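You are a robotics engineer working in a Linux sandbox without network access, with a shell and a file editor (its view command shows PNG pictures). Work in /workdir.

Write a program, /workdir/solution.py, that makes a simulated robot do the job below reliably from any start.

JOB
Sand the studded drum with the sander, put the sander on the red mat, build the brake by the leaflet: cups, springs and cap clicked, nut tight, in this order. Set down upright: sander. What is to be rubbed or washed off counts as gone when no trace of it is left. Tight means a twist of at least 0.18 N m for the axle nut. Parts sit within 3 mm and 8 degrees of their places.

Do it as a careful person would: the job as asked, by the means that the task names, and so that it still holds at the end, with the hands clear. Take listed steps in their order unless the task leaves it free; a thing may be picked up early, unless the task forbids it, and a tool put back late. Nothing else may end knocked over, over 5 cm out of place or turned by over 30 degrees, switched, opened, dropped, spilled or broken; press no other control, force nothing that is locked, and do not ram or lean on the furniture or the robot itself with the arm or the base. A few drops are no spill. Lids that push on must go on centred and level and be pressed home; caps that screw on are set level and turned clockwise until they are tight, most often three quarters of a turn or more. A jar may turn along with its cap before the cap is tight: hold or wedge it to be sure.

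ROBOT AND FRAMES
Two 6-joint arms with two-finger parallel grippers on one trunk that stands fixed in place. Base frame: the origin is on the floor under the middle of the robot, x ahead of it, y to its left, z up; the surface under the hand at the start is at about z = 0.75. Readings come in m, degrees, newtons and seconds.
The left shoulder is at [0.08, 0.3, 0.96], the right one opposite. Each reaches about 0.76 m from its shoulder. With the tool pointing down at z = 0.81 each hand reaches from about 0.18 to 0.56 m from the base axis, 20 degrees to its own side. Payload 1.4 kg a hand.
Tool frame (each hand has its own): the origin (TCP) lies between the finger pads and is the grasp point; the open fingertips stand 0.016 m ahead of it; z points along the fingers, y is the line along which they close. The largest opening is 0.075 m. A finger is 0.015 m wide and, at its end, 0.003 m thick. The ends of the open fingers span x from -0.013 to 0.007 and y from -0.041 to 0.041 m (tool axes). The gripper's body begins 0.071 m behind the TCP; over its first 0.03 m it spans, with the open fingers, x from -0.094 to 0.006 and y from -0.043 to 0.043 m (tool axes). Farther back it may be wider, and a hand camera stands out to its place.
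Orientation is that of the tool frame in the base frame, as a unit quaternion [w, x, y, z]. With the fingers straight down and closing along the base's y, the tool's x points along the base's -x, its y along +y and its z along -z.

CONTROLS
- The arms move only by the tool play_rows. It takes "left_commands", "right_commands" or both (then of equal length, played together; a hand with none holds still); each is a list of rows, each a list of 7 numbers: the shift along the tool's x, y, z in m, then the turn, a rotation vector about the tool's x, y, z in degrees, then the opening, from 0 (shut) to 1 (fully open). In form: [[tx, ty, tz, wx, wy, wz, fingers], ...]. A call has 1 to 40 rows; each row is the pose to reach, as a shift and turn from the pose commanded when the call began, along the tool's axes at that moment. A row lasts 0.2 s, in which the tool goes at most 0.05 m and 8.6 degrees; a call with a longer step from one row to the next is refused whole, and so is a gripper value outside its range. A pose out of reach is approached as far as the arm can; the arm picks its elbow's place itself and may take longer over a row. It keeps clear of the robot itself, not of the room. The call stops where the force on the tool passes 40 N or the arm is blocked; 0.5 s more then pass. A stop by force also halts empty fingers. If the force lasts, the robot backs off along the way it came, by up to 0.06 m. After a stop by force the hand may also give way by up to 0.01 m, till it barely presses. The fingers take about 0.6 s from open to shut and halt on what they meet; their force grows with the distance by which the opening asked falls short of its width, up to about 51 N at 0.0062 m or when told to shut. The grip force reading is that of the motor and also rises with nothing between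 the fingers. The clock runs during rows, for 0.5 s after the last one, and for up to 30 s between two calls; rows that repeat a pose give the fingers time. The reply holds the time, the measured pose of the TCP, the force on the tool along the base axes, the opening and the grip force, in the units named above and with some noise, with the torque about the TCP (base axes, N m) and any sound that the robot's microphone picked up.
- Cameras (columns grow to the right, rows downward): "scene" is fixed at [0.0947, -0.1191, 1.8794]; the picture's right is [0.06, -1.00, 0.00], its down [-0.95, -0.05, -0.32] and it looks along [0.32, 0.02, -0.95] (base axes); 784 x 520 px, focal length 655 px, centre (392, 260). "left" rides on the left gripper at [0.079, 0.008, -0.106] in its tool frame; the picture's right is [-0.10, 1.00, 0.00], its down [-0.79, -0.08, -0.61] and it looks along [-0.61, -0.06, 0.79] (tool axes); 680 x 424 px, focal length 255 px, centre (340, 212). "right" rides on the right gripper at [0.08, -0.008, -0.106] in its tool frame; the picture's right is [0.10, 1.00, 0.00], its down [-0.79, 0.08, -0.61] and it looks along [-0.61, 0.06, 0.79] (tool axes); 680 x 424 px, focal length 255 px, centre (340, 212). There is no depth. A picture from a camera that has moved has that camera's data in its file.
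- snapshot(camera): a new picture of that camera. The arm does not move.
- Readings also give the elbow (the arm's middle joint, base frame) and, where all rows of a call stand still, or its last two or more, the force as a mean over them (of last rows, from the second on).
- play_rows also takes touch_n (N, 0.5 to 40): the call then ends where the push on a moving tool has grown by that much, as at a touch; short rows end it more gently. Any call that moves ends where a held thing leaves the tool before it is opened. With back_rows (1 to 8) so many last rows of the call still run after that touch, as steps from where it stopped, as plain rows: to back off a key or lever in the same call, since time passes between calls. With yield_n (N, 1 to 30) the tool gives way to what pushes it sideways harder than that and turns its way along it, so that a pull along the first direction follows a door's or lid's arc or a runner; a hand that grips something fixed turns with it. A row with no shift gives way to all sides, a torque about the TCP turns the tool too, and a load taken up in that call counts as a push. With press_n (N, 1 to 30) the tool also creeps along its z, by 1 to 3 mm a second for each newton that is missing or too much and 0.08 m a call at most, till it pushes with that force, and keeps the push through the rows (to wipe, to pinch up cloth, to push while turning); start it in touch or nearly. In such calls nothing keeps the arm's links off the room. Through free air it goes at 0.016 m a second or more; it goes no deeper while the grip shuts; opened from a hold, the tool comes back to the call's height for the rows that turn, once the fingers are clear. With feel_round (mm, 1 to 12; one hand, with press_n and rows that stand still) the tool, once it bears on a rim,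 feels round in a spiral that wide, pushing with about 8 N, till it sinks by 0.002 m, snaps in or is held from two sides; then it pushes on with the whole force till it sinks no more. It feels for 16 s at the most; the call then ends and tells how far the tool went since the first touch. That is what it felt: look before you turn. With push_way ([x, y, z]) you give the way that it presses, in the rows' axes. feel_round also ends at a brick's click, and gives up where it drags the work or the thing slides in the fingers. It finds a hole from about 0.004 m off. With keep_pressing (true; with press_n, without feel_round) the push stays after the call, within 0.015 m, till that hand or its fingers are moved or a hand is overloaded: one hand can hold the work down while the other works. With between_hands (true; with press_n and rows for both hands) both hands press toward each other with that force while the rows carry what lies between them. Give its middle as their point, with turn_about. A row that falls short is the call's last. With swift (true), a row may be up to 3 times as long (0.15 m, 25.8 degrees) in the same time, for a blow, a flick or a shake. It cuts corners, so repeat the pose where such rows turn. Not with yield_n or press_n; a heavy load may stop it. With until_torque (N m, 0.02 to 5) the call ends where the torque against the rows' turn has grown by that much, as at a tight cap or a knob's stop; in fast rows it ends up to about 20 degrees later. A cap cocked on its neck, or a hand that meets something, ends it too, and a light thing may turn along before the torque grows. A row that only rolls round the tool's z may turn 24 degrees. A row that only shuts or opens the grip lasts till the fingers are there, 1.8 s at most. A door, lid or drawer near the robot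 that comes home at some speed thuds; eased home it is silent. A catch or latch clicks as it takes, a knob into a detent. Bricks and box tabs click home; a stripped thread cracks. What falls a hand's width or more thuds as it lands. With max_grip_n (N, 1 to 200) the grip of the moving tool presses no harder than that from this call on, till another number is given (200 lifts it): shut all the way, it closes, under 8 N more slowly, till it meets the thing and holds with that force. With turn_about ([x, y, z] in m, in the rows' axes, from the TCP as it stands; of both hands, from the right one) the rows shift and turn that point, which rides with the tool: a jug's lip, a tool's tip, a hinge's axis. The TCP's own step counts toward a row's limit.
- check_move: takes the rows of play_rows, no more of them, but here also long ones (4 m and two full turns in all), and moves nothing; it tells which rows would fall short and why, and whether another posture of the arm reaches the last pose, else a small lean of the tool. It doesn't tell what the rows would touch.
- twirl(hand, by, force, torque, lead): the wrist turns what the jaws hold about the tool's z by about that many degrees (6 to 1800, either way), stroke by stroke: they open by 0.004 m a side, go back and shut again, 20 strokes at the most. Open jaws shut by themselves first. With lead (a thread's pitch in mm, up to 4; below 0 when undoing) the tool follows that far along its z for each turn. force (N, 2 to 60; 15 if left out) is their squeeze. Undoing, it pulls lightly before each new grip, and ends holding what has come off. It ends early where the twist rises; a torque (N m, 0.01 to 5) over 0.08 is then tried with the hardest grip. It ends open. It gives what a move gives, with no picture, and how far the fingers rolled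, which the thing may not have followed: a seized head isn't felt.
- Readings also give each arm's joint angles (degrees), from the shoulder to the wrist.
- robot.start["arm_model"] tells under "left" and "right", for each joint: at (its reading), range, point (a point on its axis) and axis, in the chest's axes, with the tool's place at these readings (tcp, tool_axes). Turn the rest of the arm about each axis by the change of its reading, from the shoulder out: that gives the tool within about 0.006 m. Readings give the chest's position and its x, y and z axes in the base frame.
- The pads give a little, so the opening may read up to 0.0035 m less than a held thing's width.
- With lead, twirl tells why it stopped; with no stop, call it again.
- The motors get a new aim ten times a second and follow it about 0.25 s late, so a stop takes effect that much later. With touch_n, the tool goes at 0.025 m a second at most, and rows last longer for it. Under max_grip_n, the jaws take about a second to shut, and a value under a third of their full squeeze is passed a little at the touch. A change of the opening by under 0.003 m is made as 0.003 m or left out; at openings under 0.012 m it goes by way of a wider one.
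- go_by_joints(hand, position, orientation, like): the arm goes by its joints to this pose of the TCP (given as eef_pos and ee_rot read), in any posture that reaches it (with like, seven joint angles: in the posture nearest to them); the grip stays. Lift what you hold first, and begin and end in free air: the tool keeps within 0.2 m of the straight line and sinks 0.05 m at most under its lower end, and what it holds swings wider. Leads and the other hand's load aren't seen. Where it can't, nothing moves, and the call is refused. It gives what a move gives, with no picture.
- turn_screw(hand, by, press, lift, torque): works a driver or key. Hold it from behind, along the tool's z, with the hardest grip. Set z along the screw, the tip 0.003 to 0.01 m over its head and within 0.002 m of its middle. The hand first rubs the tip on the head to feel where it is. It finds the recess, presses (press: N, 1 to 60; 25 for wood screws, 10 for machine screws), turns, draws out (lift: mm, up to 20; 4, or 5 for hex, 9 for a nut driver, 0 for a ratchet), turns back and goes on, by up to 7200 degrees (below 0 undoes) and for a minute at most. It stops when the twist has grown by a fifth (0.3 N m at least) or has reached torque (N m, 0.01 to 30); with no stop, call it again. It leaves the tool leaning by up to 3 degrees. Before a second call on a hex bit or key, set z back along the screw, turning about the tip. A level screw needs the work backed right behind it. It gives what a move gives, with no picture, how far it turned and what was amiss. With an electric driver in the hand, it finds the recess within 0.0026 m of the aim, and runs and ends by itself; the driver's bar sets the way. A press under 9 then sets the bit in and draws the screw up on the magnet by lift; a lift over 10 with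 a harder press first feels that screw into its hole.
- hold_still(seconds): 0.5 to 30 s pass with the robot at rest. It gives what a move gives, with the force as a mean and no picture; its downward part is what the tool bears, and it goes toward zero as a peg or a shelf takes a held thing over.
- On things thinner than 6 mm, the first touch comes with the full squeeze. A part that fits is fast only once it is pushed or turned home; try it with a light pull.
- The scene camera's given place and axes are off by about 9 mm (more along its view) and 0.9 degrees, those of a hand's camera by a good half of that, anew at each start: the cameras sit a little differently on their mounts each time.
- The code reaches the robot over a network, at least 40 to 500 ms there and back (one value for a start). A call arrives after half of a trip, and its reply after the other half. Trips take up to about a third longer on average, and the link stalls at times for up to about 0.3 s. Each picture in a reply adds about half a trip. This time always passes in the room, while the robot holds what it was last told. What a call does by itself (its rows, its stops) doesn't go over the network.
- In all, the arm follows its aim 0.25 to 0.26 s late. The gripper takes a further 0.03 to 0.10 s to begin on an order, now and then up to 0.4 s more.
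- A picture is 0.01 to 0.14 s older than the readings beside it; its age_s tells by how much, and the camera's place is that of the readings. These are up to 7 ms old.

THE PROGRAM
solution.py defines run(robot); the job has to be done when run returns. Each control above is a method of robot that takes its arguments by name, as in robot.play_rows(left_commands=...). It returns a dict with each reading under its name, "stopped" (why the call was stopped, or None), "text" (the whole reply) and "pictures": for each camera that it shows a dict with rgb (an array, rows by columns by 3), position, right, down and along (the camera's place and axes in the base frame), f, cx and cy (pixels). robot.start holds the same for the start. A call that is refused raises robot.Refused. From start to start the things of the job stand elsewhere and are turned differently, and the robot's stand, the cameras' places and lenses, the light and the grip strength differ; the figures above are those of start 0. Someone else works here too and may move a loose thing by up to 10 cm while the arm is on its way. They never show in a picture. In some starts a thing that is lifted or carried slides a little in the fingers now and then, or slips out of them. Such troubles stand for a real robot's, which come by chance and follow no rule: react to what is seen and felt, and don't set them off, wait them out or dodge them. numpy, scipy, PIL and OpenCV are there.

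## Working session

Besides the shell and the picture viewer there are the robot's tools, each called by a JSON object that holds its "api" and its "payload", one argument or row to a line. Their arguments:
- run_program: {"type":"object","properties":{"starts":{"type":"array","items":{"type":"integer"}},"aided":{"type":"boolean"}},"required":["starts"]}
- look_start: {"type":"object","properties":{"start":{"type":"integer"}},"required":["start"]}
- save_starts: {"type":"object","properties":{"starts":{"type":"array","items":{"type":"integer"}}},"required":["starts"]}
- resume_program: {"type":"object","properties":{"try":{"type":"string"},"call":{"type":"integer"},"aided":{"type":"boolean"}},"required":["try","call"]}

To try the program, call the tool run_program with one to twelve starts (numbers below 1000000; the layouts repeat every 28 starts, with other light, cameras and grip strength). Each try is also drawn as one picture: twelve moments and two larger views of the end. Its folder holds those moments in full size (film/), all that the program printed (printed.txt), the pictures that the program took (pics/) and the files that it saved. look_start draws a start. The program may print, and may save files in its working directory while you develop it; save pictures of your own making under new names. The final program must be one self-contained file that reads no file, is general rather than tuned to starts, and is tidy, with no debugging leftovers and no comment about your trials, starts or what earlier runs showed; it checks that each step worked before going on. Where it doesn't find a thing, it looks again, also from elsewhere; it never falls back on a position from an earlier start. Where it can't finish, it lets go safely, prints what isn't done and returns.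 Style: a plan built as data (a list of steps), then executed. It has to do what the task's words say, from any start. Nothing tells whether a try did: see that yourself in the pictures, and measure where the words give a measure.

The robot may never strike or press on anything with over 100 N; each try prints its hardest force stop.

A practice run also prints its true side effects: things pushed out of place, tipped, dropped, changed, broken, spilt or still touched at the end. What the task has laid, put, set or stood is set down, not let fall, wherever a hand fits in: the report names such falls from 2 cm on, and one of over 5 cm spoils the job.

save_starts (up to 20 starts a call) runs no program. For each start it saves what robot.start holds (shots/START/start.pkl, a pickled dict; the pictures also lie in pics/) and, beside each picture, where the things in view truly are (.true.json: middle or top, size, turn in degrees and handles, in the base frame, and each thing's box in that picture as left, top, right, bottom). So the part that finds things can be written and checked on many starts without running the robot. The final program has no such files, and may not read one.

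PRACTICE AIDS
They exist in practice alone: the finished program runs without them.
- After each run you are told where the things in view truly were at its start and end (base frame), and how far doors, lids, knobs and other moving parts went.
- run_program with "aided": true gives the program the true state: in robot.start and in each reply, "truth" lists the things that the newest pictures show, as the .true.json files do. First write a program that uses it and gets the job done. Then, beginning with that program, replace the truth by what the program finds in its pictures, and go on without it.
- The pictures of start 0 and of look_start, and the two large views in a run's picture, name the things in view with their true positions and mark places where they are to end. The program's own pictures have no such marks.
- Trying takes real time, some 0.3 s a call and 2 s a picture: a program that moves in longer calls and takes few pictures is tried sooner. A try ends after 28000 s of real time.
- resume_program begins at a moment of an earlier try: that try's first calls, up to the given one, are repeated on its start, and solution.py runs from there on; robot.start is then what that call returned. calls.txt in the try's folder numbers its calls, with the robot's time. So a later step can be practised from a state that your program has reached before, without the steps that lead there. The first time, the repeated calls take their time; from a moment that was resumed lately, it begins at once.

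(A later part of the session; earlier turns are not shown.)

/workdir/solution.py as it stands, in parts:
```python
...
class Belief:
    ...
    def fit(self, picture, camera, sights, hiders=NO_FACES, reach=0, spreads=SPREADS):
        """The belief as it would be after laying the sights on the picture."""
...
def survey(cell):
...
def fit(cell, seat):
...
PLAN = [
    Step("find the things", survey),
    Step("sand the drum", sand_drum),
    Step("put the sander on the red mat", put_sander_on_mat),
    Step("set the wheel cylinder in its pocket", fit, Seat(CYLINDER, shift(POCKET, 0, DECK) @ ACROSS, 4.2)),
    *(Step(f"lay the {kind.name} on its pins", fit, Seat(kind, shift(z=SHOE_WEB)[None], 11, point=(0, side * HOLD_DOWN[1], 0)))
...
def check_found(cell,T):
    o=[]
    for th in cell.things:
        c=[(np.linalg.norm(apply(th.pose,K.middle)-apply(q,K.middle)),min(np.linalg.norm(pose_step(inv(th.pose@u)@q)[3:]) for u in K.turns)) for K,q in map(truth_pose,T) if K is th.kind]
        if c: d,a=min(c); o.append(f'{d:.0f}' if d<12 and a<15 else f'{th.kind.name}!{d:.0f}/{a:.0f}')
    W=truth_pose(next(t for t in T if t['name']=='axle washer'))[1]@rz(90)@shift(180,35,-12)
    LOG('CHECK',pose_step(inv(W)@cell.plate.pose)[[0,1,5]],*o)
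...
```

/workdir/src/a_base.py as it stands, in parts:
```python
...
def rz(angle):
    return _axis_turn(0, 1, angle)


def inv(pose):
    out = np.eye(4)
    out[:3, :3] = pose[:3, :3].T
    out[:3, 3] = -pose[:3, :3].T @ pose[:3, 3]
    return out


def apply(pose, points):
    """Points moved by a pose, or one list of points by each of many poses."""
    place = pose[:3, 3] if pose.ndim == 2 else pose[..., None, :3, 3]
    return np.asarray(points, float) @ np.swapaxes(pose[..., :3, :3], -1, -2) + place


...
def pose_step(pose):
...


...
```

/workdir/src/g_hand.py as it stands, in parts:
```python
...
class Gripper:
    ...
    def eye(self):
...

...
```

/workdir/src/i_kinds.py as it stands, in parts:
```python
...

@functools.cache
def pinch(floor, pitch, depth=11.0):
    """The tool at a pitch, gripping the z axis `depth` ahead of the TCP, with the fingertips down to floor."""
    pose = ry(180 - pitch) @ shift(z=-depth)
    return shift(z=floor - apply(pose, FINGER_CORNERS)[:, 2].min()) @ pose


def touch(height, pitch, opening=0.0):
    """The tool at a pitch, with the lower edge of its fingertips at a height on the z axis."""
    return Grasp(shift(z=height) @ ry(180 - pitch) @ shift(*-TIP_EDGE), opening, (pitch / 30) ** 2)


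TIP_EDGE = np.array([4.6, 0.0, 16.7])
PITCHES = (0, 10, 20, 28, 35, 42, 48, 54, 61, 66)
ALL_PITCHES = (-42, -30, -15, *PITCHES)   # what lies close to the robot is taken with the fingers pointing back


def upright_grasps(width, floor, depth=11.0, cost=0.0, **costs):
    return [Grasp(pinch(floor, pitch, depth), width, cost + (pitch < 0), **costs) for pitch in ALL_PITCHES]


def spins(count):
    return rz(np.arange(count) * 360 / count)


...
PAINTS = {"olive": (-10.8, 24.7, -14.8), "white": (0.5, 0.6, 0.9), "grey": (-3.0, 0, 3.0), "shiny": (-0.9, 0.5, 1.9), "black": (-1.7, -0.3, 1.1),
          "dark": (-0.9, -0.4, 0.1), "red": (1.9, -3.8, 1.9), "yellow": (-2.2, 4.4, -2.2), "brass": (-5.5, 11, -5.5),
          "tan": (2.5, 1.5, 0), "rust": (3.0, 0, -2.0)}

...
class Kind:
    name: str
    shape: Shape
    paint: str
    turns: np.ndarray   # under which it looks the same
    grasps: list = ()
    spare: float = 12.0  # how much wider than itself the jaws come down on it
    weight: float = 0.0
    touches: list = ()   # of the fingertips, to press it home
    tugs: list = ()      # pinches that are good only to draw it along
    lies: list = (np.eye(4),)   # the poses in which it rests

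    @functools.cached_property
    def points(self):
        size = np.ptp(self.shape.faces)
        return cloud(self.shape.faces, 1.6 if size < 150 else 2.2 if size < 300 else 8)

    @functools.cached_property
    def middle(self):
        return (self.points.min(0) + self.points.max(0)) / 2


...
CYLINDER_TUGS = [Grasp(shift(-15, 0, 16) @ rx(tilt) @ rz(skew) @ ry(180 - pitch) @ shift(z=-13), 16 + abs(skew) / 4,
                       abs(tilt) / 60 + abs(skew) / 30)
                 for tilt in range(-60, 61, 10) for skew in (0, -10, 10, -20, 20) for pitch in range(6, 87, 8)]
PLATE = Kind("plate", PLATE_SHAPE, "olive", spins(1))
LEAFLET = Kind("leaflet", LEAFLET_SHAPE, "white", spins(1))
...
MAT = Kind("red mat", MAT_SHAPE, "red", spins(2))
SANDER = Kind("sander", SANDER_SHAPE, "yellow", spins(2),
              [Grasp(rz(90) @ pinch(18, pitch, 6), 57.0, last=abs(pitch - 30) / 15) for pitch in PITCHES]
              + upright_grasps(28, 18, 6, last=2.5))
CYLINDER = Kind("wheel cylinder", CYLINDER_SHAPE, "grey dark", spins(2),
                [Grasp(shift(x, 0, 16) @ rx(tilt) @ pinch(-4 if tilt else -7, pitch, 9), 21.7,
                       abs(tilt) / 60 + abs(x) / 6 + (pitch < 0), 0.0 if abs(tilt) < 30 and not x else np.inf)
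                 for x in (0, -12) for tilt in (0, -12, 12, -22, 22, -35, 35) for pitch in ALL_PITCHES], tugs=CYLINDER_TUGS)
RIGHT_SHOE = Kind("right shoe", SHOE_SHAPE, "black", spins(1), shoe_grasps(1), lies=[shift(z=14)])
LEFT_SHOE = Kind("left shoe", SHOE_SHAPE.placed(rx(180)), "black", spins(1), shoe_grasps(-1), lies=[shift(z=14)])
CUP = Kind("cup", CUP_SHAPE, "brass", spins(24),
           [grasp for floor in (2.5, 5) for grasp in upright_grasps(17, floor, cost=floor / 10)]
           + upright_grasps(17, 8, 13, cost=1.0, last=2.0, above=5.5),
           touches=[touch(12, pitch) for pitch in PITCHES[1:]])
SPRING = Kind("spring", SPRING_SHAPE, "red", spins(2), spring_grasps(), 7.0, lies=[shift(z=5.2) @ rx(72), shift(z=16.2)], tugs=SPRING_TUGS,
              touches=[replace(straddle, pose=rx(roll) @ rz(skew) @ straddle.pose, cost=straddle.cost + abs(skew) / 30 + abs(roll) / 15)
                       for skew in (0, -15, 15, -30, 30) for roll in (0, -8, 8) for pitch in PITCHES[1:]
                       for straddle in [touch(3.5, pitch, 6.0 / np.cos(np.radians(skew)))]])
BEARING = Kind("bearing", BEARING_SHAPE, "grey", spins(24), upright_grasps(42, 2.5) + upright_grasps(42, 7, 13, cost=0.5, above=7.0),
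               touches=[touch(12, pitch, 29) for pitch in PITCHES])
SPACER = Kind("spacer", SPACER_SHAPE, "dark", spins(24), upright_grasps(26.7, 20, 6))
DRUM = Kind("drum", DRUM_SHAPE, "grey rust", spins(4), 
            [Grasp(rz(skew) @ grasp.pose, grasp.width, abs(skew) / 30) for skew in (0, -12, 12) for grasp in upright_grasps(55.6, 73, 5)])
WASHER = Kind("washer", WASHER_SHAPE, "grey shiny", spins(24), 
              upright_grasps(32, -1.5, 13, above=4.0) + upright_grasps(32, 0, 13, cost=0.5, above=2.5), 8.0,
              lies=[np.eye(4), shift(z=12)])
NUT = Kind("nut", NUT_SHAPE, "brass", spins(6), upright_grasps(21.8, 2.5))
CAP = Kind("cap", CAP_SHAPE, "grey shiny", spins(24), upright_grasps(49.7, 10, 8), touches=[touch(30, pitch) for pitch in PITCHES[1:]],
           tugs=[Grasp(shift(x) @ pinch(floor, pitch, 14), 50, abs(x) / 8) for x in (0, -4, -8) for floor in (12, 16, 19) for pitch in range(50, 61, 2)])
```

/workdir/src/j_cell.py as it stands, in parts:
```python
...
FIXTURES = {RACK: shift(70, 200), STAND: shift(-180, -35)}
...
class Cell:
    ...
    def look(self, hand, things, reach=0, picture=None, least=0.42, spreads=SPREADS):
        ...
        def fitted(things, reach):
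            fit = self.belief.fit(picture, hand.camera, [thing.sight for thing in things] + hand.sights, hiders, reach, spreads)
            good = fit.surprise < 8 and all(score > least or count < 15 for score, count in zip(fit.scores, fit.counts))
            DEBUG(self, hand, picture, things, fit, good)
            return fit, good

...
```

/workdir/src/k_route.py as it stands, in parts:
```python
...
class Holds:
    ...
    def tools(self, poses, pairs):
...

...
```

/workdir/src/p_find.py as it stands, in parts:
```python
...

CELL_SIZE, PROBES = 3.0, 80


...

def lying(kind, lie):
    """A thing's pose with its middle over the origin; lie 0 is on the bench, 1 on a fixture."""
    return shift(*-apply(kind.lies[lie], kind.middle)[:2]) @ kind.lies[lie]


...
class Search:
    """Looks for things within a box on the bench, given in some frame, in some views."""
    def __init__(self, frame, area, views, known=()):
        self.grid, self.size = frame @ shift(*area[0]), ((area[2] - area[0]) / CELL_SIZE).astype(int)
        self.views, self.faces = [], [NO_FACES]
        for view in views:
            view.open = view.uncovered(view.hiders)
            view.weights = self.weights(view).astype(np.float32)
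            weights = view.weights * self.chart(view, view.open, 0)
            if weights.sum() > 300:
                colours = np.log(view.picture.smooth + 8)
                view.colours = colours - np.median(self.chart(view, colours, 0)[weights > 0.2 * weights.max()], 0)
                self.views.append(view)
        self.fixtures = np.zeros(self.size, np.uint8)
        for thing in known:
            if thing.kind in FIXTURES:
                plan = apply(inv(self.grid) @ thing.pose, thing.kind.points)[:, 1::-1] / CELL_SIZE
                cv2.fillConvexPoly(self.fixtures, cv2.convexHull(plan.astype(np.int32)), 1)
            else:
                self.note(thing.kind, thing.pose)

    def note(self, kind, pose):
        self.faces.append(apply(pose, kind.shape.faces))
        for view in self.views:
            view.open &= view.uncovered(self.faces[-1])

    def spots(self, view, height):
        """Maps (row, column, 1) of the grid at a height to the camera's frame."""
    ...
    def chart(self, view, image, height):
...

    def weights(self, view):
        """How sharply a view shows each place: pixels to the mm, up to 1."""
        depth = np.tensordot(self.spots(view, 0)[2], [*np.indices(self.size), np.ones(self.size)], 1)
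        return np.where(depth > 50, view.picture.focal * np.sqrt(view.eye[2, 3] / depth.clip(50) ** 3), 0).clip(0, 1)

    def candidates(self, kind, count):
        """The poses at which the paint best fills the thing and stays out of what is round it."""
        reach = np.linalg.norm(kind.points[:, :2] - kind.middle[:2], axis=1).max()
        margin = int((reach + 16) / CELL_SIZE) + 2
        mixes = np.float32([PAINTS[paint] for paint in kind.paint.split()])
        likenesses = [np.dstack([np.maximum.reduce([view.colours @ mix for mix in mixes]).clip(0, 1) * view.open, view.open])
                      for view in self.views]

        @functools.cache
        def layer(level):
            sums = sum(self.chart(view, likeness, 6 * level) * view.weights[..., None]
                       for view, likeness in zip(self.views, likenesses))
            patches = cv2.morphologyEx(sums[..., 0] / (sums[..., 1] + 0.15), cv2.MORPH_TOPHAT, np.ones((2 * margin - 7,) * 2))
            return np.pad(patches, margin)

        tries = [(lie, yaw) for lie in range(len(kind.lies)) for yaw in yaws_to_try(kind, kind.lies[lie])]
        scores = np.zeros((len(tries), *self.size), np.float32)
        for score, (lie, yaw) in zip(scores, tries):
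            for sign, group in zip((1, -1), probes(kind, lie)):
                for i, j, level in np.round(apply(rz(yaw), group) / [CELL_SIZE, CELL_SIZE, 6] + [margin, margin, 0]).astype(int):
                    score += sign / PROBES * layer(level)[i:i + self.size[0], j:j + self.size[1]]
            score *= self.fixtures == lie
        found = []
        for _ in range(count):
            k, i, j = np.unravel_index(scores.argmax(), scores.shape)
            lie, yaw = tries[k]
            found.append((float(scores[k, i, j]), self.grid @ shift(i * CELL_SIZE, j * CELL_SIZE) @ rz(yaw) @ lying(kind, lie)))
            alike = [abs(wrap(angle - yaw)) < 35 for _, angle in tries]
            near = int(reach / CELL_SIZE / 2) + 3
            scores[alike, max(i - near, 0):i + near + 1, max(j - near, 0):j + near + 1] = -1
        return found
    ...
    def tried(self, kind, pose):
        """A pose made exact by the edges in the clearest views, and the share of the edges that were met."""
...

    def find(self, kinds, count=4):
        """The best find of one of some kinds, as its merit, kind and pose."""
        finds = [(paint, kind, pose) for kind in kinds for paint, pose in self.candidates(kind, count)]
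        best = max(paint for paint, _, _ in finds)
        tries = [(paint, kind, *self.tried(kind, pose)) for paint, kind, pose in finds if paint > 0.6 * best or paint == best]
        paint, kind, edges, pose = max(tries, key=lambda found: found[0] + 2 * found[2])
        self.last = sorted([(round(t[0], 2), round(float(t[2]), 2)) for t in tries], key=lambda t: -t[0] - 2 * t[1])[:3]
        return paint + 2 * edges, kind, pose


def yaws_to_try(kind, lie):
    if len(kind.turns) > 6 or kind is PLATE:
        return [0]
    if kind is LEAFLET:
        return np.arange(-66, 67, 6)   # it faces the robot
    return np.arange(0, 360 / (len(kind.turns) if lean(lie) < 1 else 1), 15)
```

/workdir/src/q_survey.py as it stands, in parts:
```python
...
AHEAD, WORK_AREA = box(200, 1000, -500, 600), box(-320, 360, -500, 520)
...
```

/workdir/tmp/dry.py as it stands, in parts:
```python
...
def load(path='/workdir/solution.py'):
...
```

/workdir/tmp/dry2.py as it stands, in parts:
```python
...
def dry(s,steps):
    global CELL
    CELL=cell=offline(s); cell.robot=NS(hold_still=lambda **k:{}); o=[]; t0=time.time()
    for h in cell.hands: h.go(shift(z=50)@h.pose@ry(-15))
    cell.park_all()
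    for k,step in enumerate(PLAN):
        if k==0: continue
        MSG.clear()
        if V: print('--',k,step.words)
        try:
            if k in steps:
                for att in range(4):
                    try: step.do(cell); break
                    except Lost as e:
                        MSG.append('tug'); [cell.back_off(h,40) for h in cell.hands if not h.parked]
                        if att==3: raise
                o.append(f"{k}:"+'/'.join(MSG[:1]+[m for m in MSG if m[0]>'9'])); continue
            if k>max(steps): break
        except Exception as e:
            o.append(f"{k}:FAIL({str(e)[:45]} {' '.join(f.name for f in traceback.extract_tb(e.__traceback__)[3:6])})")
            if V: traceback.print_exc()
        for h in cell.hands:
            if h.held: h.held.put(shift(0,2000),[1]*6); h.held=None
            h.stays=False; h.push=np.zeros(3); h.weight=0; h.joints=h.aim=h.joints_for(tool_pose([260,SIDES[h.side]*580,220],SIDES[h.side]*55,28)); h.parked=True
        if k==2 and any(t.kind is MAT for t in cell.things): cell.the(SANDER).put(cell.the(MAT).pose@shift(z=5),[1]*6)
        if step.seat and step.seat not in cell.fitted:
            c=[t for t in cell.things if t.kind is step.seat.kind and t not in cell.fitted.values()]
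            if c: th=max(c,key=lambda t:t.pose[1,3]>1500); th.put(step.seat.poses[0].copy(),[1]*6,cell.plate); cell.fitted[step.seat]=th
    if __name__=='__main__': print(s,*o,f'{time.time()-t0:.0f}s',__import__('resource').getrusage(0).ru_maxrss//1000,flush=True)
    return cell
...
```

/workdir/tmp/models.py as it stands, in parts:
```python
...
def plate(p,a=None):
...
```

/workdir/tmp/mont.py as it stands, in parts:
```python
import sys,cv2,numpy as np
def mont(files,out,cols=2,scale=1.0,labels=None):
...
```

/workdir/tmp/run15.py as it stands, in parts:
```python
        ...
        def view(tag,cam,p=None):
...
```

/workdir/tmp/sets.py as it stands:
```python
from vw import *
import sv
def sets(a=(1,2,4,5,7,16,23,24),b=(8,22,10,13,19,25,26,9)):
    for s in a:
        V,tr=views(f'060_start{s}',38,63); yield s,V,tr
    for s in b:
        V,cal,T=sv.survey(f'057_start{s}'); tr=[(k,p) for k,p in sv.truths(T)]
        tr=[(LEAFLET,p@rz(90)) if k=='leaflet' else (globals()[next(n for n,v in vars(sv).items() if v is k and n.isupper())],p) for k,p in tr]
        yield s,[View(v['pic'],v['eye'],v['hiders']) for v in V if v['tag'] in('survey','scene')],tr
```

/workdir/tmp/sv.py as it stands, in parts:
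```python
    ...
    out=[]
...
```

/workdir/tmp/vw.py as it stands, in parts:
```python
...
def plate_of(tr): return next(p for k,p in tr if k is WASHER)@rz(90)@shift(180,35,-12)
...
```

```bash
cd /workdir; tmp/e <<'E'
cut('src/p_find.py','@functools.cache\ndef probes','def lying','''@functools.cache
def probes(kind, lie):
    """For each paint: points of a lying thing that have it, and points just round the thing."""
    points = apply(lying(kind, lie), kind.points)
    low, high = points[:, :2].min(0) - 12, points[:, :2].max(0) + 12
    plan = np.mgrid[low[0]:high[0]:1.5, low[1]:high[1]:1.5].reshape(2, -1).T
    distances, nearest = cKDTree(points[:, :2]).query(plan)
    around = np.c_[plan, points[nearest, 2]][(distances > 6) & (distances < 8)]
    ends = np.abs(kind.points[:, 0]) > kind.waist
    parts = {kind.paint: points[~ends], "dark": points[ends]} if ends.any() else {kind.paint: points}
    return {paint: [group[np.linspace(0, len(group) - 1, PROBES).astype(int)] for group in (part, around)]
            for paint, part in parts.items()}


''')
cut('src/p_find.py','        mixes = np.float32(','        found = []','''
        @functools.cache
        def likeness(paint, view):
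            mixes = [view.colours @ np.float32(PAINTS[name]) for name in paint.split()]
            return np.dstack([np.maximum.reduce(mixes).clip(0, 1) * view.open, view.open])

        @functools.cache
        def layer(paint, level):
            sums = sum(self.chart(view, likeness(paint, view), 6 * level) * view.weights[..., None] for view in self.views)
            patches = cv2.morphologyEx(sums[..., 0] / (sums[..., 1] + FLOOR), cv2.MORPH_TOPHAT, np.ones((2 * margin - 7,) * 2))
            return np.pad(patches, margin)

        def mean(paint, points):
            cells = np.round(points / [CELL_SIZE, CELL_SIZE, 6] + [margin, margin, 0]).astype(int)
            return sum(layer(paint, level)[i:i + self.size[0], j:j + self.size[1]] for i, j, level in cells) / len(cells)

        def score(lie, yaw):
            parts = [mean(paint, apply(rz(yaw), inside)) - mean(paint, apply(rz(yaw), around))
                     for paint, (inside, around) in probes(kind, lie).items()]
            return np.clip(parts, 0, None).prod(0) ** (1 / len(parts)) * (self.fixtures == lie)

        tries = [(lie, yaw) for lie in range(len(kind.lies)) for yaw in yaws_to_try(kind, kind.lies[lie])]
        scores = np.array([score(*pair) for pair in tries])
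''')
sub('src/p_find.py','CELL_SIZE, PROBES = 3.0, 80','CELL_SIZE, PROBES = 3.0, 80\nFLOOR, POWER = 0.15, 1')
sub('src/p_find.py','0).clip(0, 1)\n\n    def candidates','0).clip(0, 1) ** POWER\n\n    def candidates')
sub('src/i_kinds.py','    lies: list = (np.eye(4),)   # the poses in which it rests\n','    lies: list = (np.eye(4),)   # the poses in which it rests\n    waist: float = np.inf       # beyond this, along its x, it is dark\n')
sub('src/i_kinds.py','"grey dark", spins(2)','"copper", spins(2)')
sub('src/i_kinds.py','tugs=CYLINDER_TUGS)','tugs=CYLINDER_TUGS, waist=13.2)')
sub('src/i_kinds.py','"rust": (3.0, 0, -2.0)}','"rust": (3.0, 0, -2.0), "copper": (4.5, -14, 9.5)}')
E
cat > tmp/t1.py <<'E'
from sets import *
import tools
for s,V,tr in sets():
    P=plate_of(tr); c=next(p for k,p in tr if k is CYLINDER); o=[]
    for tools.POWER,tools.FLOOR in((1,.15),(2,.05),(3,.02)):
        S=Search(P,WORK_AREA,V,[NS(kind=PLATE,pose=P)]+[NS(kind=k,pose=p) for k,p in tr if k is not CYLINDER]+[NS(kind=k,pose=P@p) for k,p in FIXTURES.items()])
        C=S.candidates(CYLINDER,12)
        d=[np.linalg.norm((p-c)[:2,3]) for _,p in C]
        o.append(f'{max([a for (a,_),e in zip(C,d) if e<10],default=0):.2f}/{max([a for (a,_),e in zip(C,d) if e>25],default=0):.2f}')
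    print(s,*o,pose_step(inv(P)@c)[:2].round(),flush=True)
E
OMP_NUM_THREADS=1 python tmp/t1.py
```

```text
1 0.43/0.26 0.45/0.28 0.46/0.31 [-142. -144.]
2 0.38/0.31 0.39/0.34 0.40/0.35 [-222.  172.]
4 0.27/0.35 0.00/0.37 0.00/0.38 [-205.  204.]
5 0.38/0.25 0.39/0.27 0.40/0.28 [-48. 165.]
7 0.38/0.30 0.41/0.32 0.43/0.32 [-29. 175.]
16 0.24/0.37 0.25/0.39 0.26/0.40 [245. 299.]
23 0.38/0.34 0.41/0.36 0.45/0.37 [-178.  210.]
24 0.38/0.33 0.47/0.33 0.52/0.35 [-179.  308.]
8 0.24/0.30 0.25/0.33 0.00/0.35 [277. 235.]
22 0.30/0.26 0.33/0.27 0.35/0.27 [138.  19.]
10 0.28/0.43 0.29/0.47 0.28/0.49 [142. 100.]
13 0.42/0.34 0.42/0.35 0.42/0.35 [-229.   -2.]
19 0.27/0.27 0.28/0.33 0.30/0.36 [-23. 220.]
25 0.35/0.24 0.38/0.24 0.43/0.23 [-209.  248.]
26 0.28/0.24 0.28/0.24 0.28/0.25 [236. 279.]
9 0.00/0.28 0.00/0.28 0.00/0.27 [262. 242.]
```

```bash
cd /workdir; cat > tmp/t2.py <<'E'
from sets import *
import tools
ims=[]
for s,V,tr in sets((4,16),(9,)):
    P=plate_of(tr); c=next(p for k,p in tr if k is CYLINDER); o=[]
    tools.POWER,tools.FLOOR=2,.05
    S=Search(P,WORK_AREA,V,[NS(kind=PLATE,pose=P)]+[NS(kind=k,pose=p) for k,p in tr if k is not CYLINDER]+[NS(kind=k,pose=P@p) for k,p in FIXTURES.items()])
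    C=S.candidates(CYLINDER,5)
    for paint in('copper','dark'):
        sums=sum(S.chart(v,np.dstack([(v.colours@np.float32(PAINTS[paint])).clip(0,1)*v.open,v.open]),18)*v.weights[...,None] for v in S.views)
        im=cv2.cvtColor((255*sums[...,0]/(sums[...,1]+.05)).astype(np.uint8),cv2.COLOR_GRAY2BGR); im=cv2.resize(im,None,fx=1.5,fy=1.5)
        for p,col in [(c,(0,255,0))]+[(p,(0,0,255)) for _,p in C]:
            q=(inv(S.grid)@p)[:2,3]/3*1.5; cv2.circle(im,(int(q[1]),int(q[0])),16,col,1)
        ims.append(im[::-1,::-1])
mont(ims,'tmp/m1.png',2)
E
OMP_NUM_THREADS=1 python tmp/t2.py
```

```text
(no output)
```

View /workdir/tmp/m1.png

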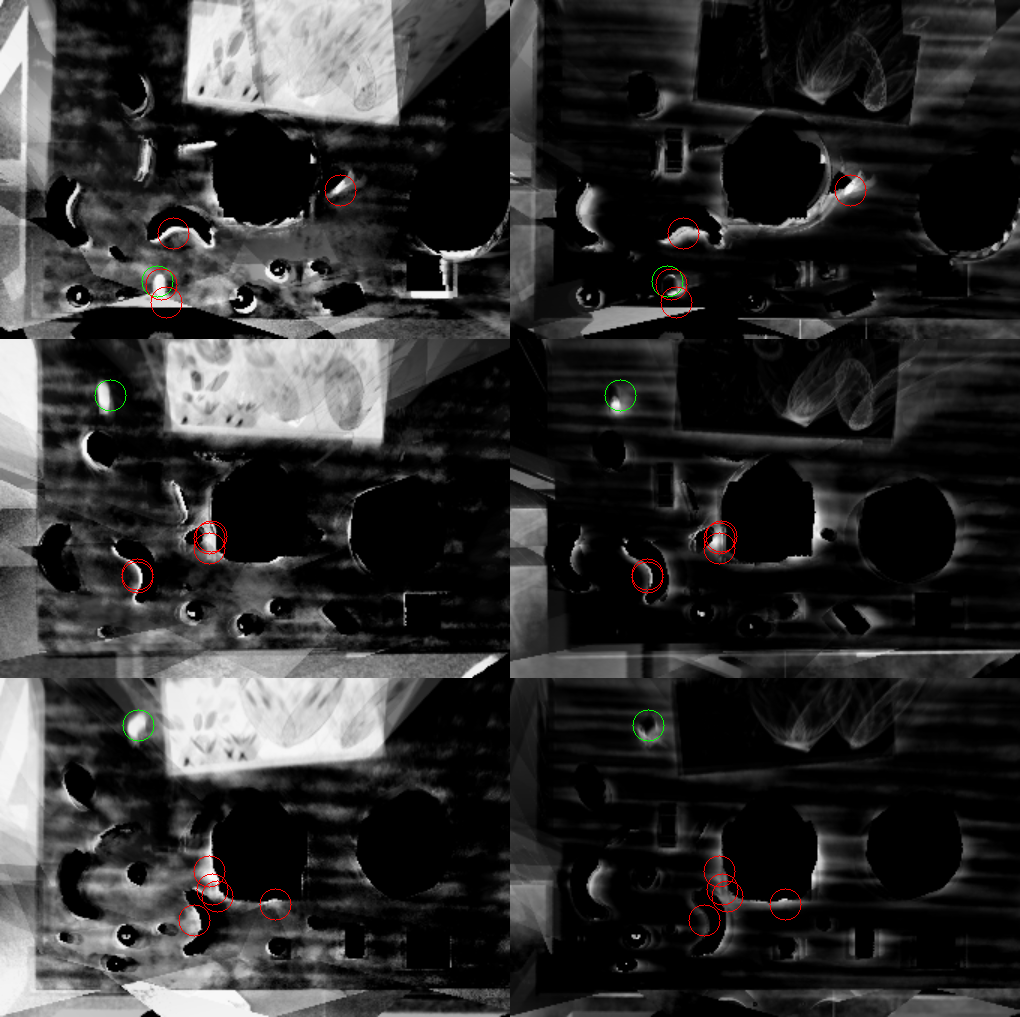

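```bash
cd /workdir; ls runs | wc -l; du -sh runs; df -h /workdir | tail -1; grep -l "check_hold" runs/*/log.txt; grep -c "left the tool" runs/*/calls.txt | grep -v ":0"; ls runs/060_start5; head -c 1200 runs/060_start5/calls.txt
```

```text
87
3.9G	runs
/dev/vda        252G  5.7G   76G   7% /
runs/060_start4/log.txt
runs/060_start5/log.txt
calls.pkl
calls.txt
film
film.png
log.txt
pics
printed.txt
solution.py
state_132.pkl
state_144.pkl
state_67.pkl
1 0.2 s snapshot
2 0.5 s snapshot
3 1.9 s play_rows
4 2.7 s go_by_joints
5 2.9 s snapshot
6 4.3 s play_rows
7 5.2 s go_by_joints
8 7.4 s play_rows
9 7.6 s snapshot
10 12.6 s play_rows
11 14.9 s play_rows
12 15.0 s snapshot
13 20.0 s play_rows
14 20.2 s snapshot
15 29.3 s play_rows
16 29.4 s snapshot
17 41.0 s play_rows
18 41.1 s snapshot
19 46.0 s play_rows
20 46.2 s snapshot
21 50.1 s play_rows
22 50.2 s snapshot
23 53.8 s play_rows
24 54.0 s snapshot
25 61.2 s play_rows
26 68.5 s play_rows
27 68.6 s snapshot
28 73.2 s play_rows
29 73.4 s snapshot
30 76.6 s play_rows
31 76.8 s snapshot
32 80.9 s play_rows
33 81.0 s snapshot
34 85.2 s play_rows
35 85.3 s snapshot
36 92.5 s play_rows
37 92.6 s snapshot
38 99.4 s play_rows
39 99.5 s snapshot
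40 106.0 s play_rows
41 112.8 s play_rows
42 112.9 s snapshot
43 119.8 s play_rows
44 119.9 s snapshot
45 124.9 s play_rows
46 125.1 s snapshot
47 128.3 s play_rows
48 128.5 s snapshot
49 130.9 s play_rows
50 131.1 s snapshot
51 134.4 s play_rows
52 134.5 s snapshot
53 137.9 s play_rows
54 138.1 s snapshot
55 144.0 s play_rows
56 149.9 s play_rows
57 150.0 s snapshot
58 153.4 s play_rows
59 153.6 s snapshot
60 156.4 s play_rows
61 156.6 s snapsho
```

```bash
cd /workdir; cat tmp/tr.py; tmp/lg 060_5 160 173; python tmp/tr.py 060_start5 166 173 left cylinder | cut -c1-220; tmp/lg 060_4 932 943;  python tmp/tr.py 060_start4 938 943 left cup | cut -c1-220
```

```text
import sys; sys.path.insert(0,'tmp')
from tools import *
run,a,b,side,name=sys.argv[1],int(sys.argv[2]),int(sys.argv[3]),sys.argv[4],sys.argv[5]; k=0
for n,kw,r in calls(run):
    if n in('overlay','view','start'): continue
    k+=1
    if a<=k<=b and isinstance(r,dict) and n!='snapshot':
        c=kw.get(side+'_commands'); P=read_pose(r,side)
        print(k,n[:4],len(c) if c else '',(P[:3,:3]@c[-1][:3]*1000).round(1) if c else '',P[:3,3].round(1),np.delete(r[side+'_joint angles'],2).round(1),round(r[side+'_opening']*1000,1),[((np.array(t['centre'])*1000-BENCH).round().astype(int).tolist(),t['tilt']) for t in r.get('truth') or [] if name in t['name'] and np.linalg.norm(np.array(t['centre'])*1000-BENCH-P[:3,3])<60])
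[162] look l cylinder:0.60/161 f0.58 s1.4 
[162] route cylinder 1.2 3 l37@[518 59 45]:0.2 l37@[604 17 45]:1.1
[164] look l cylinder:0.58/153 f0.82 s1.2 
[166] look l cylinder:0.53/136 f0.81 s1.7 
[169] took cylinder left off [0.9 -1 -0.5 0.2 0.4 -0 ] opening 20.9 [-0.9 -0.1 0.5]
[171] look l cylinder:0.45/132 f0.75 s1.0 
[171] route cylinder 1.3 1 l1@[515 61 73]:0.0 l1@[604 17 45]:1.3
[172] FAILED set the cylinder in its pocket the cylinder is not where it should be fit:2631 insert:2616 run:1750 enter:1719 approach:1706 travel:1325 
167 play 4 [  2.3   6.5 -24. ] [512.3  66.4  64.1] [ 31.   36.  121.8 -38.   97.4 -14.7] 33.9 [([515, 62, 59], 0)]
168 play 1 [ 1.7 -7.1  9.8] [513.2  62.9  67.2] [ 31.3  36.  121.8 -39.   97.5 -14.9] 33.9 [([515, 62, 59], 0)]
169 play 1 [0. 0. 0.] [513.5  62.2  67.9] [ 31.3  36.  121.9 -39.3  97.4 -14.9] 20.9 [([516, 64, 59], 2)]
170 play 3 [ 5.4 -3.  46.7] [510.8  63.3  96.3] [ 31.4  30.4 121.1 -31.7  97.4 -15. ] 20.9 [([512, 64, 86], 2)]
172 play 31 [ 84.3 -36.5 -36.2] [517.9  60.2 146.2] [ 31.2  24.1 116.7 -21.5  97.3 -15.1] 0.0 []
173 play 1 [-1.6 -0.  -8.5] [518.4  60.  146. ] [ 31.2  24.2 116.7 -21.8  97.3 -15.1] 0.0 []
[933] look r cup:0.69/24 f0.83 s2.7 
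[935] look r cup:0.00/0 f0.81 s1.4 
[939] took cup right off [0 0.1 -0.7 -0.2 0.6 -0 ] opening 17.8 [-3.7 -1.8 1.4]
[941] look r cup:0.51/25 f0.81 s2.5 
[941] route cup 7.1 13 r0@[579 45 63]:4.0 r0@[582 53 62]:3.1
[942] FAILED click the right cup on the cup is not where it should be fit:2631 insert:2616 run:1750 enter:1719 approach:1706 travel:1325 move:1334 fol
938 play   [252.1 589.3 223.2] [-55.   -1.5 110.   41.3  92.3  -2.2] 74.6 []
939 play   [252.  589.3 223.2] [-55.   -1.5 110.1  41.2  92.3  -2.2] 74.6 []
940 play   [252.  589.3 223.2] [-55.   -1.5 110.1  41.2  92.3  -2.2] 74.6 []
942 play   [251.9 589.2 223.2] [-55.   -1.5 110.1  41.2  92.3  -2.2] 74.6 []
943 play   [251.9 589.3 223.2] [-55.   -1.5 110.1  41.2  92.3  -2.2] 74.6 []
```

```bash
cd /workdir; grep -l feel_round runs/*/solution.py | head; ls *.md tmp/*.md 2>/dev/null; tmp/e <<'E'
sub('src/j_cell.py','all(score > least or count < 15 for score, count in zip(fit.scores, fit.counts))','all(score > least or count < 15 for score, count, _ in zip(fit.scores, fit.counts, things))')
sub('src/p_find.py','\nFLOOR, POWER = 0.15, 1','')
sub('src/p_find.py','0).clip(0, 1) ** POWER','0).clip(0, 1)')
sub('src/p_find.py','+ FLOOR)','+ 0.15)')
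sub('src/p_find.py','''        self.fixtures = np.zeros(self.size, np.uint8)
''','''        self.fixtures, self.taken = np.zeros((2, *self.size), np.uint8)
''')
sub('src/p_find.py','''        self.faces.append(apply(pose, kind.shape.faces))
''','''        self.faces.append(apply(pose, kind.shape.faces))
        low = self.faces[-1][self.faces[-1][..., 2].min(1) < 50]
        for corners in (apply(inv(self.grid), low)[..., 1::-1] / CELL_SIZE).round().astype(np.int32):
            cv2.fillConvexPoly(self.taken, corners, 1)
''')
sub('src/p_find.py','''            return np.clip(parts, 0, None).prod(0) ** (1 / len(parts)) * (self.fixtures == lie)
''','''            return np.clip(parts, 0, None).prod(0) ** (1 / len(parts)) * (self.fixtures == lie) * roomy
''')
sub('src/p_find.py','''        margin = int((reach + 16) / CELL_SIZE) + 2
''','''        margin = int((reach + 16) / CELL_SIZE) + 2
        roomy = ndimage.distance_transform_edt(1 - self.taken) * CELL_SIZE > min(np.ptp(kind.points[:, :2], axis=0).min() / 2, 10)
''')
cut('src/p_find.py','    def find(self','def yaws_to_try','''    def find(self, kinds, count=4):
        """The best find of one of some kinds, as its merit, kind and pose."""
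        finds = [(paint, kind, pose) for kind in kinds for paint, pose in self.candidates(kind, count * kind.faint)]
        best = max(paint for paint, _, _ in finds)
        tries = [(paint + 0.25 * (kind.faint - 1), kind, *self.tried(kind, pose @ rz(yaw)))
                 for paint, kind, pose in finds if paint >= 0.6 * best / kind.faint
                 for yaw in (range(0, 90, 18) if kind is DRUM else [0])]
        paint, kind, edges, pose = max(tries, key=lambda found: found[0] + 2 * found[2])
        self.last = sorted([(round(t[0], 2), round(float(t[2]), 2)) for t in tries], key=lambda t: -t[0] - 2 * t[1])[:3]
        return paint + 2 * edges, kind, pose


''')
sub('src/p_find.py','if len(kind.turns) > 6 or kind is PLATE:','if len(kind.turns) > 6 or kind in (PLATE, DRUM):')
sub('src/i_kinds.py','    waist: float = np.inf ','    faint: int = 1              # how hard it is to tell by its paint\n    waist: float = np.inf ')
sub('src/i_kinds.py','waist=13.2)','waist=13.2, faint=2)')
sub('src/i_kinds.py','upright_grasps(55.6, 73, 5)])','upright_grasps(55.6, 73, 5)],\n            faint=2)')
E
cat > tmp/t1.py <<'E'
from sets import *
ORDER=[[LEAFLET],[DRUM],[MAT],[SANDER],[RIGHT_SHOE,LEFT_SHOE],'other',[CAP],[BEARING],[BEARING],[SPACER],[WASHER],[SPRING],[SPRING],[NUT],[CUP],[CUP],[CYLINDER]]
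def cell_plate(s):
    import pickle as pk
    f=sorted(glob.glob(f'runs/060_start{s}/state_*.pkl'),key=lambda f:int(f.split('_')[-1][:-4]))
    if not f: return None
    class U(pk.Unpickler):
        def persistent_load(s,p): return PLAN[p[1]].seat if p[0]=='S' else globals()[p[1]].grasps[0] if p[0]=='G' else globals()[p[1]]
    return U(open(f[0],'rb')).load().plate.pose
for s,V,tr in sets(*eval(sys.argv[1])):
    P=cell_plate(s) if os.path.exists(f'runs/060_start{s}') else sv.survey(f'057_start{s}')[2]['plate']; t0=time.time(); off=plate_of(tr)@inv(P)
    S=Search(P,WORK_AREA,V,[NS(kind=PLATE,pose=P)]+[NS(kind=k,pose=P@p) for k,p in FIXTURES.items()]); out=[]
    for kinds in ORDER:
        if kinds=='other': kinds=[RIGHT_SHOE if k is LEFT_SHOE else LEFT_SHOE]
        m,k,p=S.find(kinds); S.note(k,p)
        c=[(np.linalg.norm(apply(p,k.middle)-apply(q,k.middle)),min(np.linalg.norm(pose_step(inv(p@u)@q)[3:]) for u in k.turns)) for K,q in tr if K is k]
        d,a=min(c) if c else (-1,0); bad=(d>15 or a>20) and k is not LEAFLET
        if bad or m<1.6 or k in(DRUM,CYLINDER): out.append(f"{k.name[-6:]}:{m:.2f}"+(f"!{d:.0f}/{a:.0f}" if bad else "")+(f"{S.last[:2]}" if bad or k is CYLINDER else ''))
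    print(s,f'{time.time()-t0:.0f}s',*out,flush=True)
E
(OMP_NUM_THREADS=1 python tmp/t1.py "(1,2,4,5,7,16,23,24),()" > tmp/o1 2>&1 &  OMP_NUM_THREADS=1 python tmp/t1.py "(),(8,22,10,13,19,25,26,9)" > tmp/o2 2>&1; wait); cat tmp/o1 tmp/o2
```

```text
1 14s drum:1.87 t shoe:1.63!132/160[(0.39, 0.62), (0.36, 0.57)] t shoe:1.27!127/151[(0.38, 0.44), (0.36, 0.2)] cup:1.52 linder:1.96[(0.67, 0.64), (0.57, 0.61)]
2 13s drum:1.84 linder:2.00[(0.62, 0.69), (0.53, 0.62)]
4 12s drum:1.81!21/1[(0.48, 0.66), (0.48, 0.65)] ed mat:2.39!21/1[(0.81, 0.79), (0.5, 0.11)] sander:1.86!17/1[(0.47, 0.7), (0.31, 0.22)] cap:1.84!16/2[(0.44, 0.7)] spacer:1.80!16/4[(0.27, 0.76), (0.17, 0.53)] washer:2.01!16/1[(0.5, 0.76), (0.36, 0.45)] nut:1.91!16/0[(0.57, 0.67), (0.57, 0.67)] linder:1.84[(0.55, 0.65), (0.51, 0.64)]
5 14s drum:1.89 linder:1.94[(0.65, 0.65), (0.5, 0.62)]
7 13s drum:1.96 t shoe:1.59 linder:2.03[(0.63, 0.7), (0.45, 0.62)]
16 11s drum:1.86 linder:1.85[(0.49, 0.68), (0.49, 0.66)]
23 13s drum:1.83 t shoe:1.48 linder:1.91[(0.64, 0.64), (0.49, 0.61)]
24 13s drum:1.88 linder:1.89[(0.63, 0.63), (0.48, 0.58)]
8 13s drum:1.75 linder:1.75[(0.48, 0.63), (0.47, 0.44)]
22 12s eaflet:1.30 drum:1.82 t shoe:1.55 t shoe:1.20 nut:1.58 cup:1.21!141/3[(0.29, 0.46), (0.18, 0.46)] cup:0.98!212/4[(0.22, 0.38), (0.18, 0.39)] linder:1.95[(0.58, 0.68), (0.49, 0.61)]
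10 13s drum:1.80 cup:1.02!237/5[(0.12, 0.45), (0.13, 0.17)] linder:1.91[(0.56, 0.67), (0.57, 0.32)]
13 11s drum:1.88 cup:1.49 linder:2.01[(0.68, 0.67), (0.48, 0.49)]
19 13s drum:1.74 t shoe:1.20 spacer:1.45 linder:1.68[(0.51, 0.58), (0.47, 0.57)]
25 12s drum:1.69 linder:1.88[(0.61, 0.63), (0.5, 0.59)]
26 13s drum:1.92 linder:1.90[(0.52, 0.69), (0.46, 0.5)]
9 12s drum:1.76 linder:1.80[(0.46, 0.67), (0.45, 0.26)]
```

```bash
cd /workdir; grep -n "STEP 1[34]" runs/059_start0/log.txt runs/060_start1/log.txt | cut -c1-120; a=$(grep "STEP 13" runs/059_start0/log.txt | grep -o '^\[[0-9]*' | tr -d '['); tmp/lg 059_0 $a $((a+60)) "sink|bear |on |sits|STEP" 120; tmp/lg 060_1 1195 1290 "sink|bear |on |sits|FAIL|route|STEP" 120
```

```text
runs/059_start0/log.txt:723:[974] STEP 13 press the outer bearing into the hub t 1631.3 cpu 118.2
runs/059_start0/log.txt:757:[1022] STEP 14 lay the washer on t 1710.4 cpu 121.2
runs/060_start1/log.txt:884:[1150] STEP 13 press the outer bearing into the hub t 2221.2 cpu 184.6
runs/060_start1/log.txt:1018:[1321] STEP 14 lay the washer on t 2446.3 cpu 200.8
[974] sits True [0.3 0.5 0.2] T[545,20,91]/123/0
[974] STEP 13 press the outer bearing into the hub t 1631.3 cpu 118.2
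[999] sink [0 0.] 3.0 [1.1 -0.2 9.1] [0.1 -0.3 0.2] [-1.2 1.1 6.1] T[545,20,143]/43/1 
[1000] bear 10 [-5.3 1.9 4.5] [0.2 0.7 -1 ]
[1001] bear 18 [-1.9 1.6 2.6] [0.3 0 -2 ]
[1002] bear 25 [-5.9 2.9 1.7] [-0.1 -0.3 -3.8]
[1015] on [-2 -0.5 12.8]
[1016] bear 10 [-0.4 0.8 3.9] [-0.1 -0 0.2]
[1017] bear 18 [-2 -0.2 1.5] [-1 0.8 -1.1]
[1018] bear 25 [-6.6 3 -1.6] [-1.5 0.7 -1.9]
[1019] bear 28 [-4.9 2.7 1.1] [-0.9 0.6 -7.2]
[1022] sits True [0.4 0.4 1.1] T[545,20,133]/43/2
[1022] STEP 14 lay the washer on t 1710.4 cpu 121.2
[1201] route bearing 3.0 77 l1@[427 199 35]:0.0 l1@[424 197 0]:-0.1 l20@[424 197 0]:-0.1 l20@[542 70 127]:1.3
[1210] route bearing 1.7 70 l20@[423 198 0]:0.4 l20@[542 70 127]:1.3
[1218] route bearing 3.0 77 l1@[426 197 36]:0.0 l1@[424 197 0]:-0.1 l20@[424 197 0]:-0.1 l20@[542 70 127]:1.3
[1227] route bearing 1.6 70 l20@[423 197 0]:0.4 l20@[542 70 127]:1.3
[1236] route bearing 3.0 77 l1@[427 196 37]:0.0 l1@[425 197 0]:-0.1 l20@[425 197 0]:-0.1 l20@[542 70 127]:1.3
[1245] FAILED press the outer bearing into the hub no good hold on the bearing fit:2631 insert:2614 fetch:1639
[1247] route bearing 1.6 70 l20@[423 201 0]:0.4 l20@[542 70 127]:1.3
[1256] route bearing 3.0 77 l1@[428 199 37]:0.0 l1@[425 197 0]:-0.1 l20@[425 197 0]:-0.1 l20@[542 70 127]:1.3
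[1265] route bearing 1.6 70 l20@[424 197 0]:0.4 l20@[542 70 127]:1.3
[1273] route bearing 3.0 77 l1@[429 195 38]:0.0 l1@[425 197 0]:-0.1 l20@[425 197 0]:-0.1 l20@[542 70 127]:1.3
[1281] route bearing 1.6 70 l20@[424 197 0]:0.4 l20@[542 70 127]:1.3
[1290] route bearing 1.3 6 l1@[430 195 36]:0.0 l1@[542 70 127]:1.3
```

```bash
cd /workdir; tmp/lg 060_23 255 291 "sink|bear |on |sits|FAIL|route|took" 130; tmp/lg 060_24 505 551 "sink|bear |on |sits|FAIL|route|took" 130; tmp/lg 060_4 780 870 "sink|bear |on |sits|FAIL|route|took" 130
```

```text
[264] on [-0.6 0.6 12.7]
[265] bear 14 [-4.4 -3.1 3.7] [0 -1.1 -1 ]
[266] bear 20 [-2.5 -0.7 1.8] [-0.7 0.1 -0.8]
[267] bear 25 [-1 0.2 5.6] [-1.1 -0.7 -1.5]
[268] bear 30 stopped in row 9 (right hand): the force on the tool passed [2.1 2.6 4.9] [-1.9 -1.5 -9.6]
[278] on [-3.8 4.8 5.4]
[279] bear 14 [2.1 1.7 5.1] [-0.9 -0.3 -0.9]
[280] bear 20 [-5.9 -4.2 4 ] [-0.7 -1.1 -1.7]
[281] bear 25 [-6.6 -6.2 1.8] [-0.6 -0.7 -1 ]
[282] bear 30 [-0.5 0.6 -0.8] [-1 -0.8 -0.4]
[285] sits False [0 -0 0.] T[518,120,53]/-167/90
[287] sits False [0 -0 0.] T[518,120,53]/-167/90
[289] sits False [0 -0 0.] T[518,120,53]/-167/90
[291] sits False [0 -0 0.] T[518,120,53]/-167/90
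[291] FAILED click the right cup on the cup is not in its seat fit:2645
[510] route cup 4.1 195 r34@[437 -76 0]:0.9 r34@[544 14 62]:3.2
[520] took cup right off [-1.4 0.4 0.1 -0 0.2 -0.1] opening 15.2 [0.5 -0.5 0.1]
[522] route cup 5.4 202 r1@[439 -75 37]:0.0 r1@[437 -75 0]:-0.1 r34@[437 -75 0]:-0.1 r34@[544 14 62]:3.2
[531] route cup 4.0 188 r34@[438 -75 0]:0.9 r34@[544 14 62]:3.1
[539] took cup right off [0 0.6 0 0 -0.1 -0.2] opening 15.4 [-1.3 -0.4 -0.5]
[541] route cup 3.6 127 r1@[439 -75 35]:0.0 r1@[544 14 62]:3.6
[547] sink [0 0.] 3.0 [3.2 2.1 8.2] [0.6 -0.6 -0.2] [1.8 0.3 7.7] T[548,18,76]/-149/1 
[551] FAILED click the right cup on no hand can get at the cup fit:2637 press:1789 best_hold:1450
[784] route cup 4.0 118 r36@[488 -36 0]:0.9 r36@[582 52 62]:3.1
[796] took cup right off [0.3 0.3 -0.5 -0 0.2 -0.2] opening 15.2 [0.9 0.2 0.4]
[798] route cup 2.9 6 r1@[488 -36 35]:0.0 r1@[582 52 62]:2.9
[807] sink [0 0.] 3.0 [0.3 1.5 5.8] [0.5 -0.3 -0 ] [-1.7 -1 6.2] T[596,68,77]/-121/8 
[821] on [1 6.1 5.1]
[822] bear 14 [-6.7 3.5 2.9] [-0.7 0 -0.1]
[823] bear 20 [0.7 -0.3 0.1] [-1.1 0.9 0.8]
[824] bear 25 [-4.1 1 3.2] [-1.6 0.9 -0.7]
[825] bear 30 stopped in row 7 (left hand): the arm was blocked (hand on s [-5.2 2.5 3.6] [-1.3 0.9 -0.1]
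[838] on [1.5 6.9 5.1]
[839] bear 14 [-5.9 2.9 3.6] [-0.3 -0 -0.3]
[840] bear 20 [-1.5 0.4 7.1] [-0.1 -1 -0.1]
[841] bear 25 [-7 4.3 0.4] [-3.2 0.7 -1.1]
[842] bear 30 stopped in row 7 (left hand): the arm was blocked (hand on s [-3.4 1.5 1.5] [-4.4 1.4 -1.5]
[857] on [2.1 10.6 3.3]
[858] bear 14 [-4.5 2.1 0.4] [-3.9 1.6 -1.5]
[859] bear 20 [-6.2 2.8 -0.4] [-4.1 3.7 -2 ]
[860] bear 25 [-7.8 3.5 -0.2] [-0.8 2.3 -3.8]
[861] bear 30 [-0.7 1.7 3.9] [-0.3 1.8 -3.3]
[864] sits False [0 0 0.] T[625,99,51]/40/180
[866] sits True [5.9 -5.4 7.6] T[625,99,51]/40/180
[868] sits False [5.9 -5.4 7.6] T[625,99,51]/40/180
[870] sits False [5.9 -5.4 7.6] T[625,99,51]/40/180
[870] FAILED click the right cup on the cup is not in its seat fit:2645
```

```bash
cd /workdir; python tmp/tr.py 060_start4 798 808 right cup | cut -c1-170; python tmp/tr.py 060_start24 541 548 right cup | cut -c1-170;  python tmp/tr.py 060_start1 791 801 left xx | cut -c1-170
```

```text
799 play 19 [ 11.4 125.5  22.4] [587.1  63.1 129.4] [ 27.   57.9  57.6  14.1  52.5 -28.3] 15.2 [([596, 65, 96], 2)]
801 play 2 [ 2.5 -0.8  5.1] [586.   60.7 105.8] [ 26.5  58.   64.7   4.4  51.5 -27.1] 15.2 [([595, 64, 70], 5)]
803 play 1 [-0.5 -0.2  2.4] [585.   59.8 110.7] [ 26.1  57.1  66.9   1.3  50.1 -25.9] 15.2 [([595, 64, 75], 7)]
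804 play 1 [0.5 8.1 7. ] [586.5  64.4 117.6] [ 26.5  56.8  66.3   1.2  50.1 -26.6] 15.2 [([599, 66, 83], 8)]
805 play 1 [ -8.9  -0.5 -17.7] [582.3  67.1 112.8] [ 26.9  57.   66.7   1.   50.1 -26.5] 15.2 [([595, 68, 79], 8)]
806 play 1 [ 5.6 -4.2  8.8] [583.2  64.2 112.5] [ 26.6  56.9  66.9   1.3  50.1 -26.6] 15.2 [([594, 67, 78], 8)]
807 play 5 [-12.7 -12.9 -54.9] [585.   63.9 107.3] [ 26.5  57.4  67.6  -0.6  50.3 -26.1] 15.2 [([596, 68, 77], 8)]
808 play 1 [ 8.5  6.9 31.5] [586.3  64.6 111. ] [ 26.4  57.2  67.6  -1.2  50.1 -25.8] 15.2 [([598, 68, 78], 8)]
542 play 19 [ 19.8 129.6  38.7] [544.8   4.9 118.1] [ 25.1  50.7  64.7  31.   55.9 -38.8] 15.4 [([547, 15, 95], 1)]
544 play 2 [ -1.7   3.5 -16.4] [543.1   6.4 101.9] [ 25.4  51.4  67.1  27.8  56.1 -39. ] 15.4 [([546, 15, 79], 1)]
546 play 1 [-0.   5.   3.7] [542.4   8.4  99.8] [ 25.6  52.1  66.1  28.6  56.1 -39.3] 15.4 [([546, 16, 77], 1)]
547 play 5 [ -9.2 -15.5 -34.8] [546.    8.   97.1] [ 25.3  52.4  66.6  27.   55.9 -38.6] 15.4 [([548, 18, 76], 1)]
548 play 1 [12.2  6.6 25.5] [547.    7.5  98.7] [ 25.1  52.3  66.6  26.8  55.7 -38.2] 15.4 [([549, 18, 76], 1)]
792 play 1 [ 4.2 -0.7  2.8] [ 492.  -100.1  109.7] [ 36.8  49.4  71.7  17.6  60.7 -31.7] 19.8 []
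793 play 1 [-6.3 -1.   5.6] [ 489.9 -101.5  111. ] [ 36.9  49.2  71.7  17.7  60.2 -31.8] 19.8 []
794 play 5 [ -0.4  -1.5 -36.7] [ 489.8 -104.3  103.9] [ 37.   49.8  72.9  15.1  59.7 -31.7] 20.0 []
795 play 1 [-0.9  0.3 -4. ] [ 489.7 -104.3  103.6] [ 37.   49.8  73.   14.9  59.8 -31.1] 20.0 []
796 play 1 [ 0.6  0.9 -4.1] [ 490.1 -104.1  103.2] [ 36.9  49.8  73.2  14.6  59.6 -31.4] 20.0 []
797 play 1 [ 0.1  0.9 -3.9] [ 490.  -104.1  103.2] [ 36.9  49.8  73.2  14.5  59.4 -31.4] 20.0 []
798 play 1 [ 0.   0.8 -3.9] [ 490.3 -103.9  102.8] [ 36.7  49.8  73.6  13.9  58.8 -31.4] 20.0 []
799 play 1 [ 0.1  1.  -3.6] [ 490.6 -103.9  102.3] [ 36.7  49.8  73.6  13.8  58.7 -31.5] 20.0 []
800 play 1 [-0.8  0.5 -4. ] [ 490.5 -104.1  102.2] [ 36.7  49.9  73.6  13.8  58.7 -31.5] 20.0 []
801 play 1 [0. 0. 0.] [ 489.5 -104.7  101.7] [ 36.8  49.9  73.6  13.8  58.7 -31.5] 9.0 []
```

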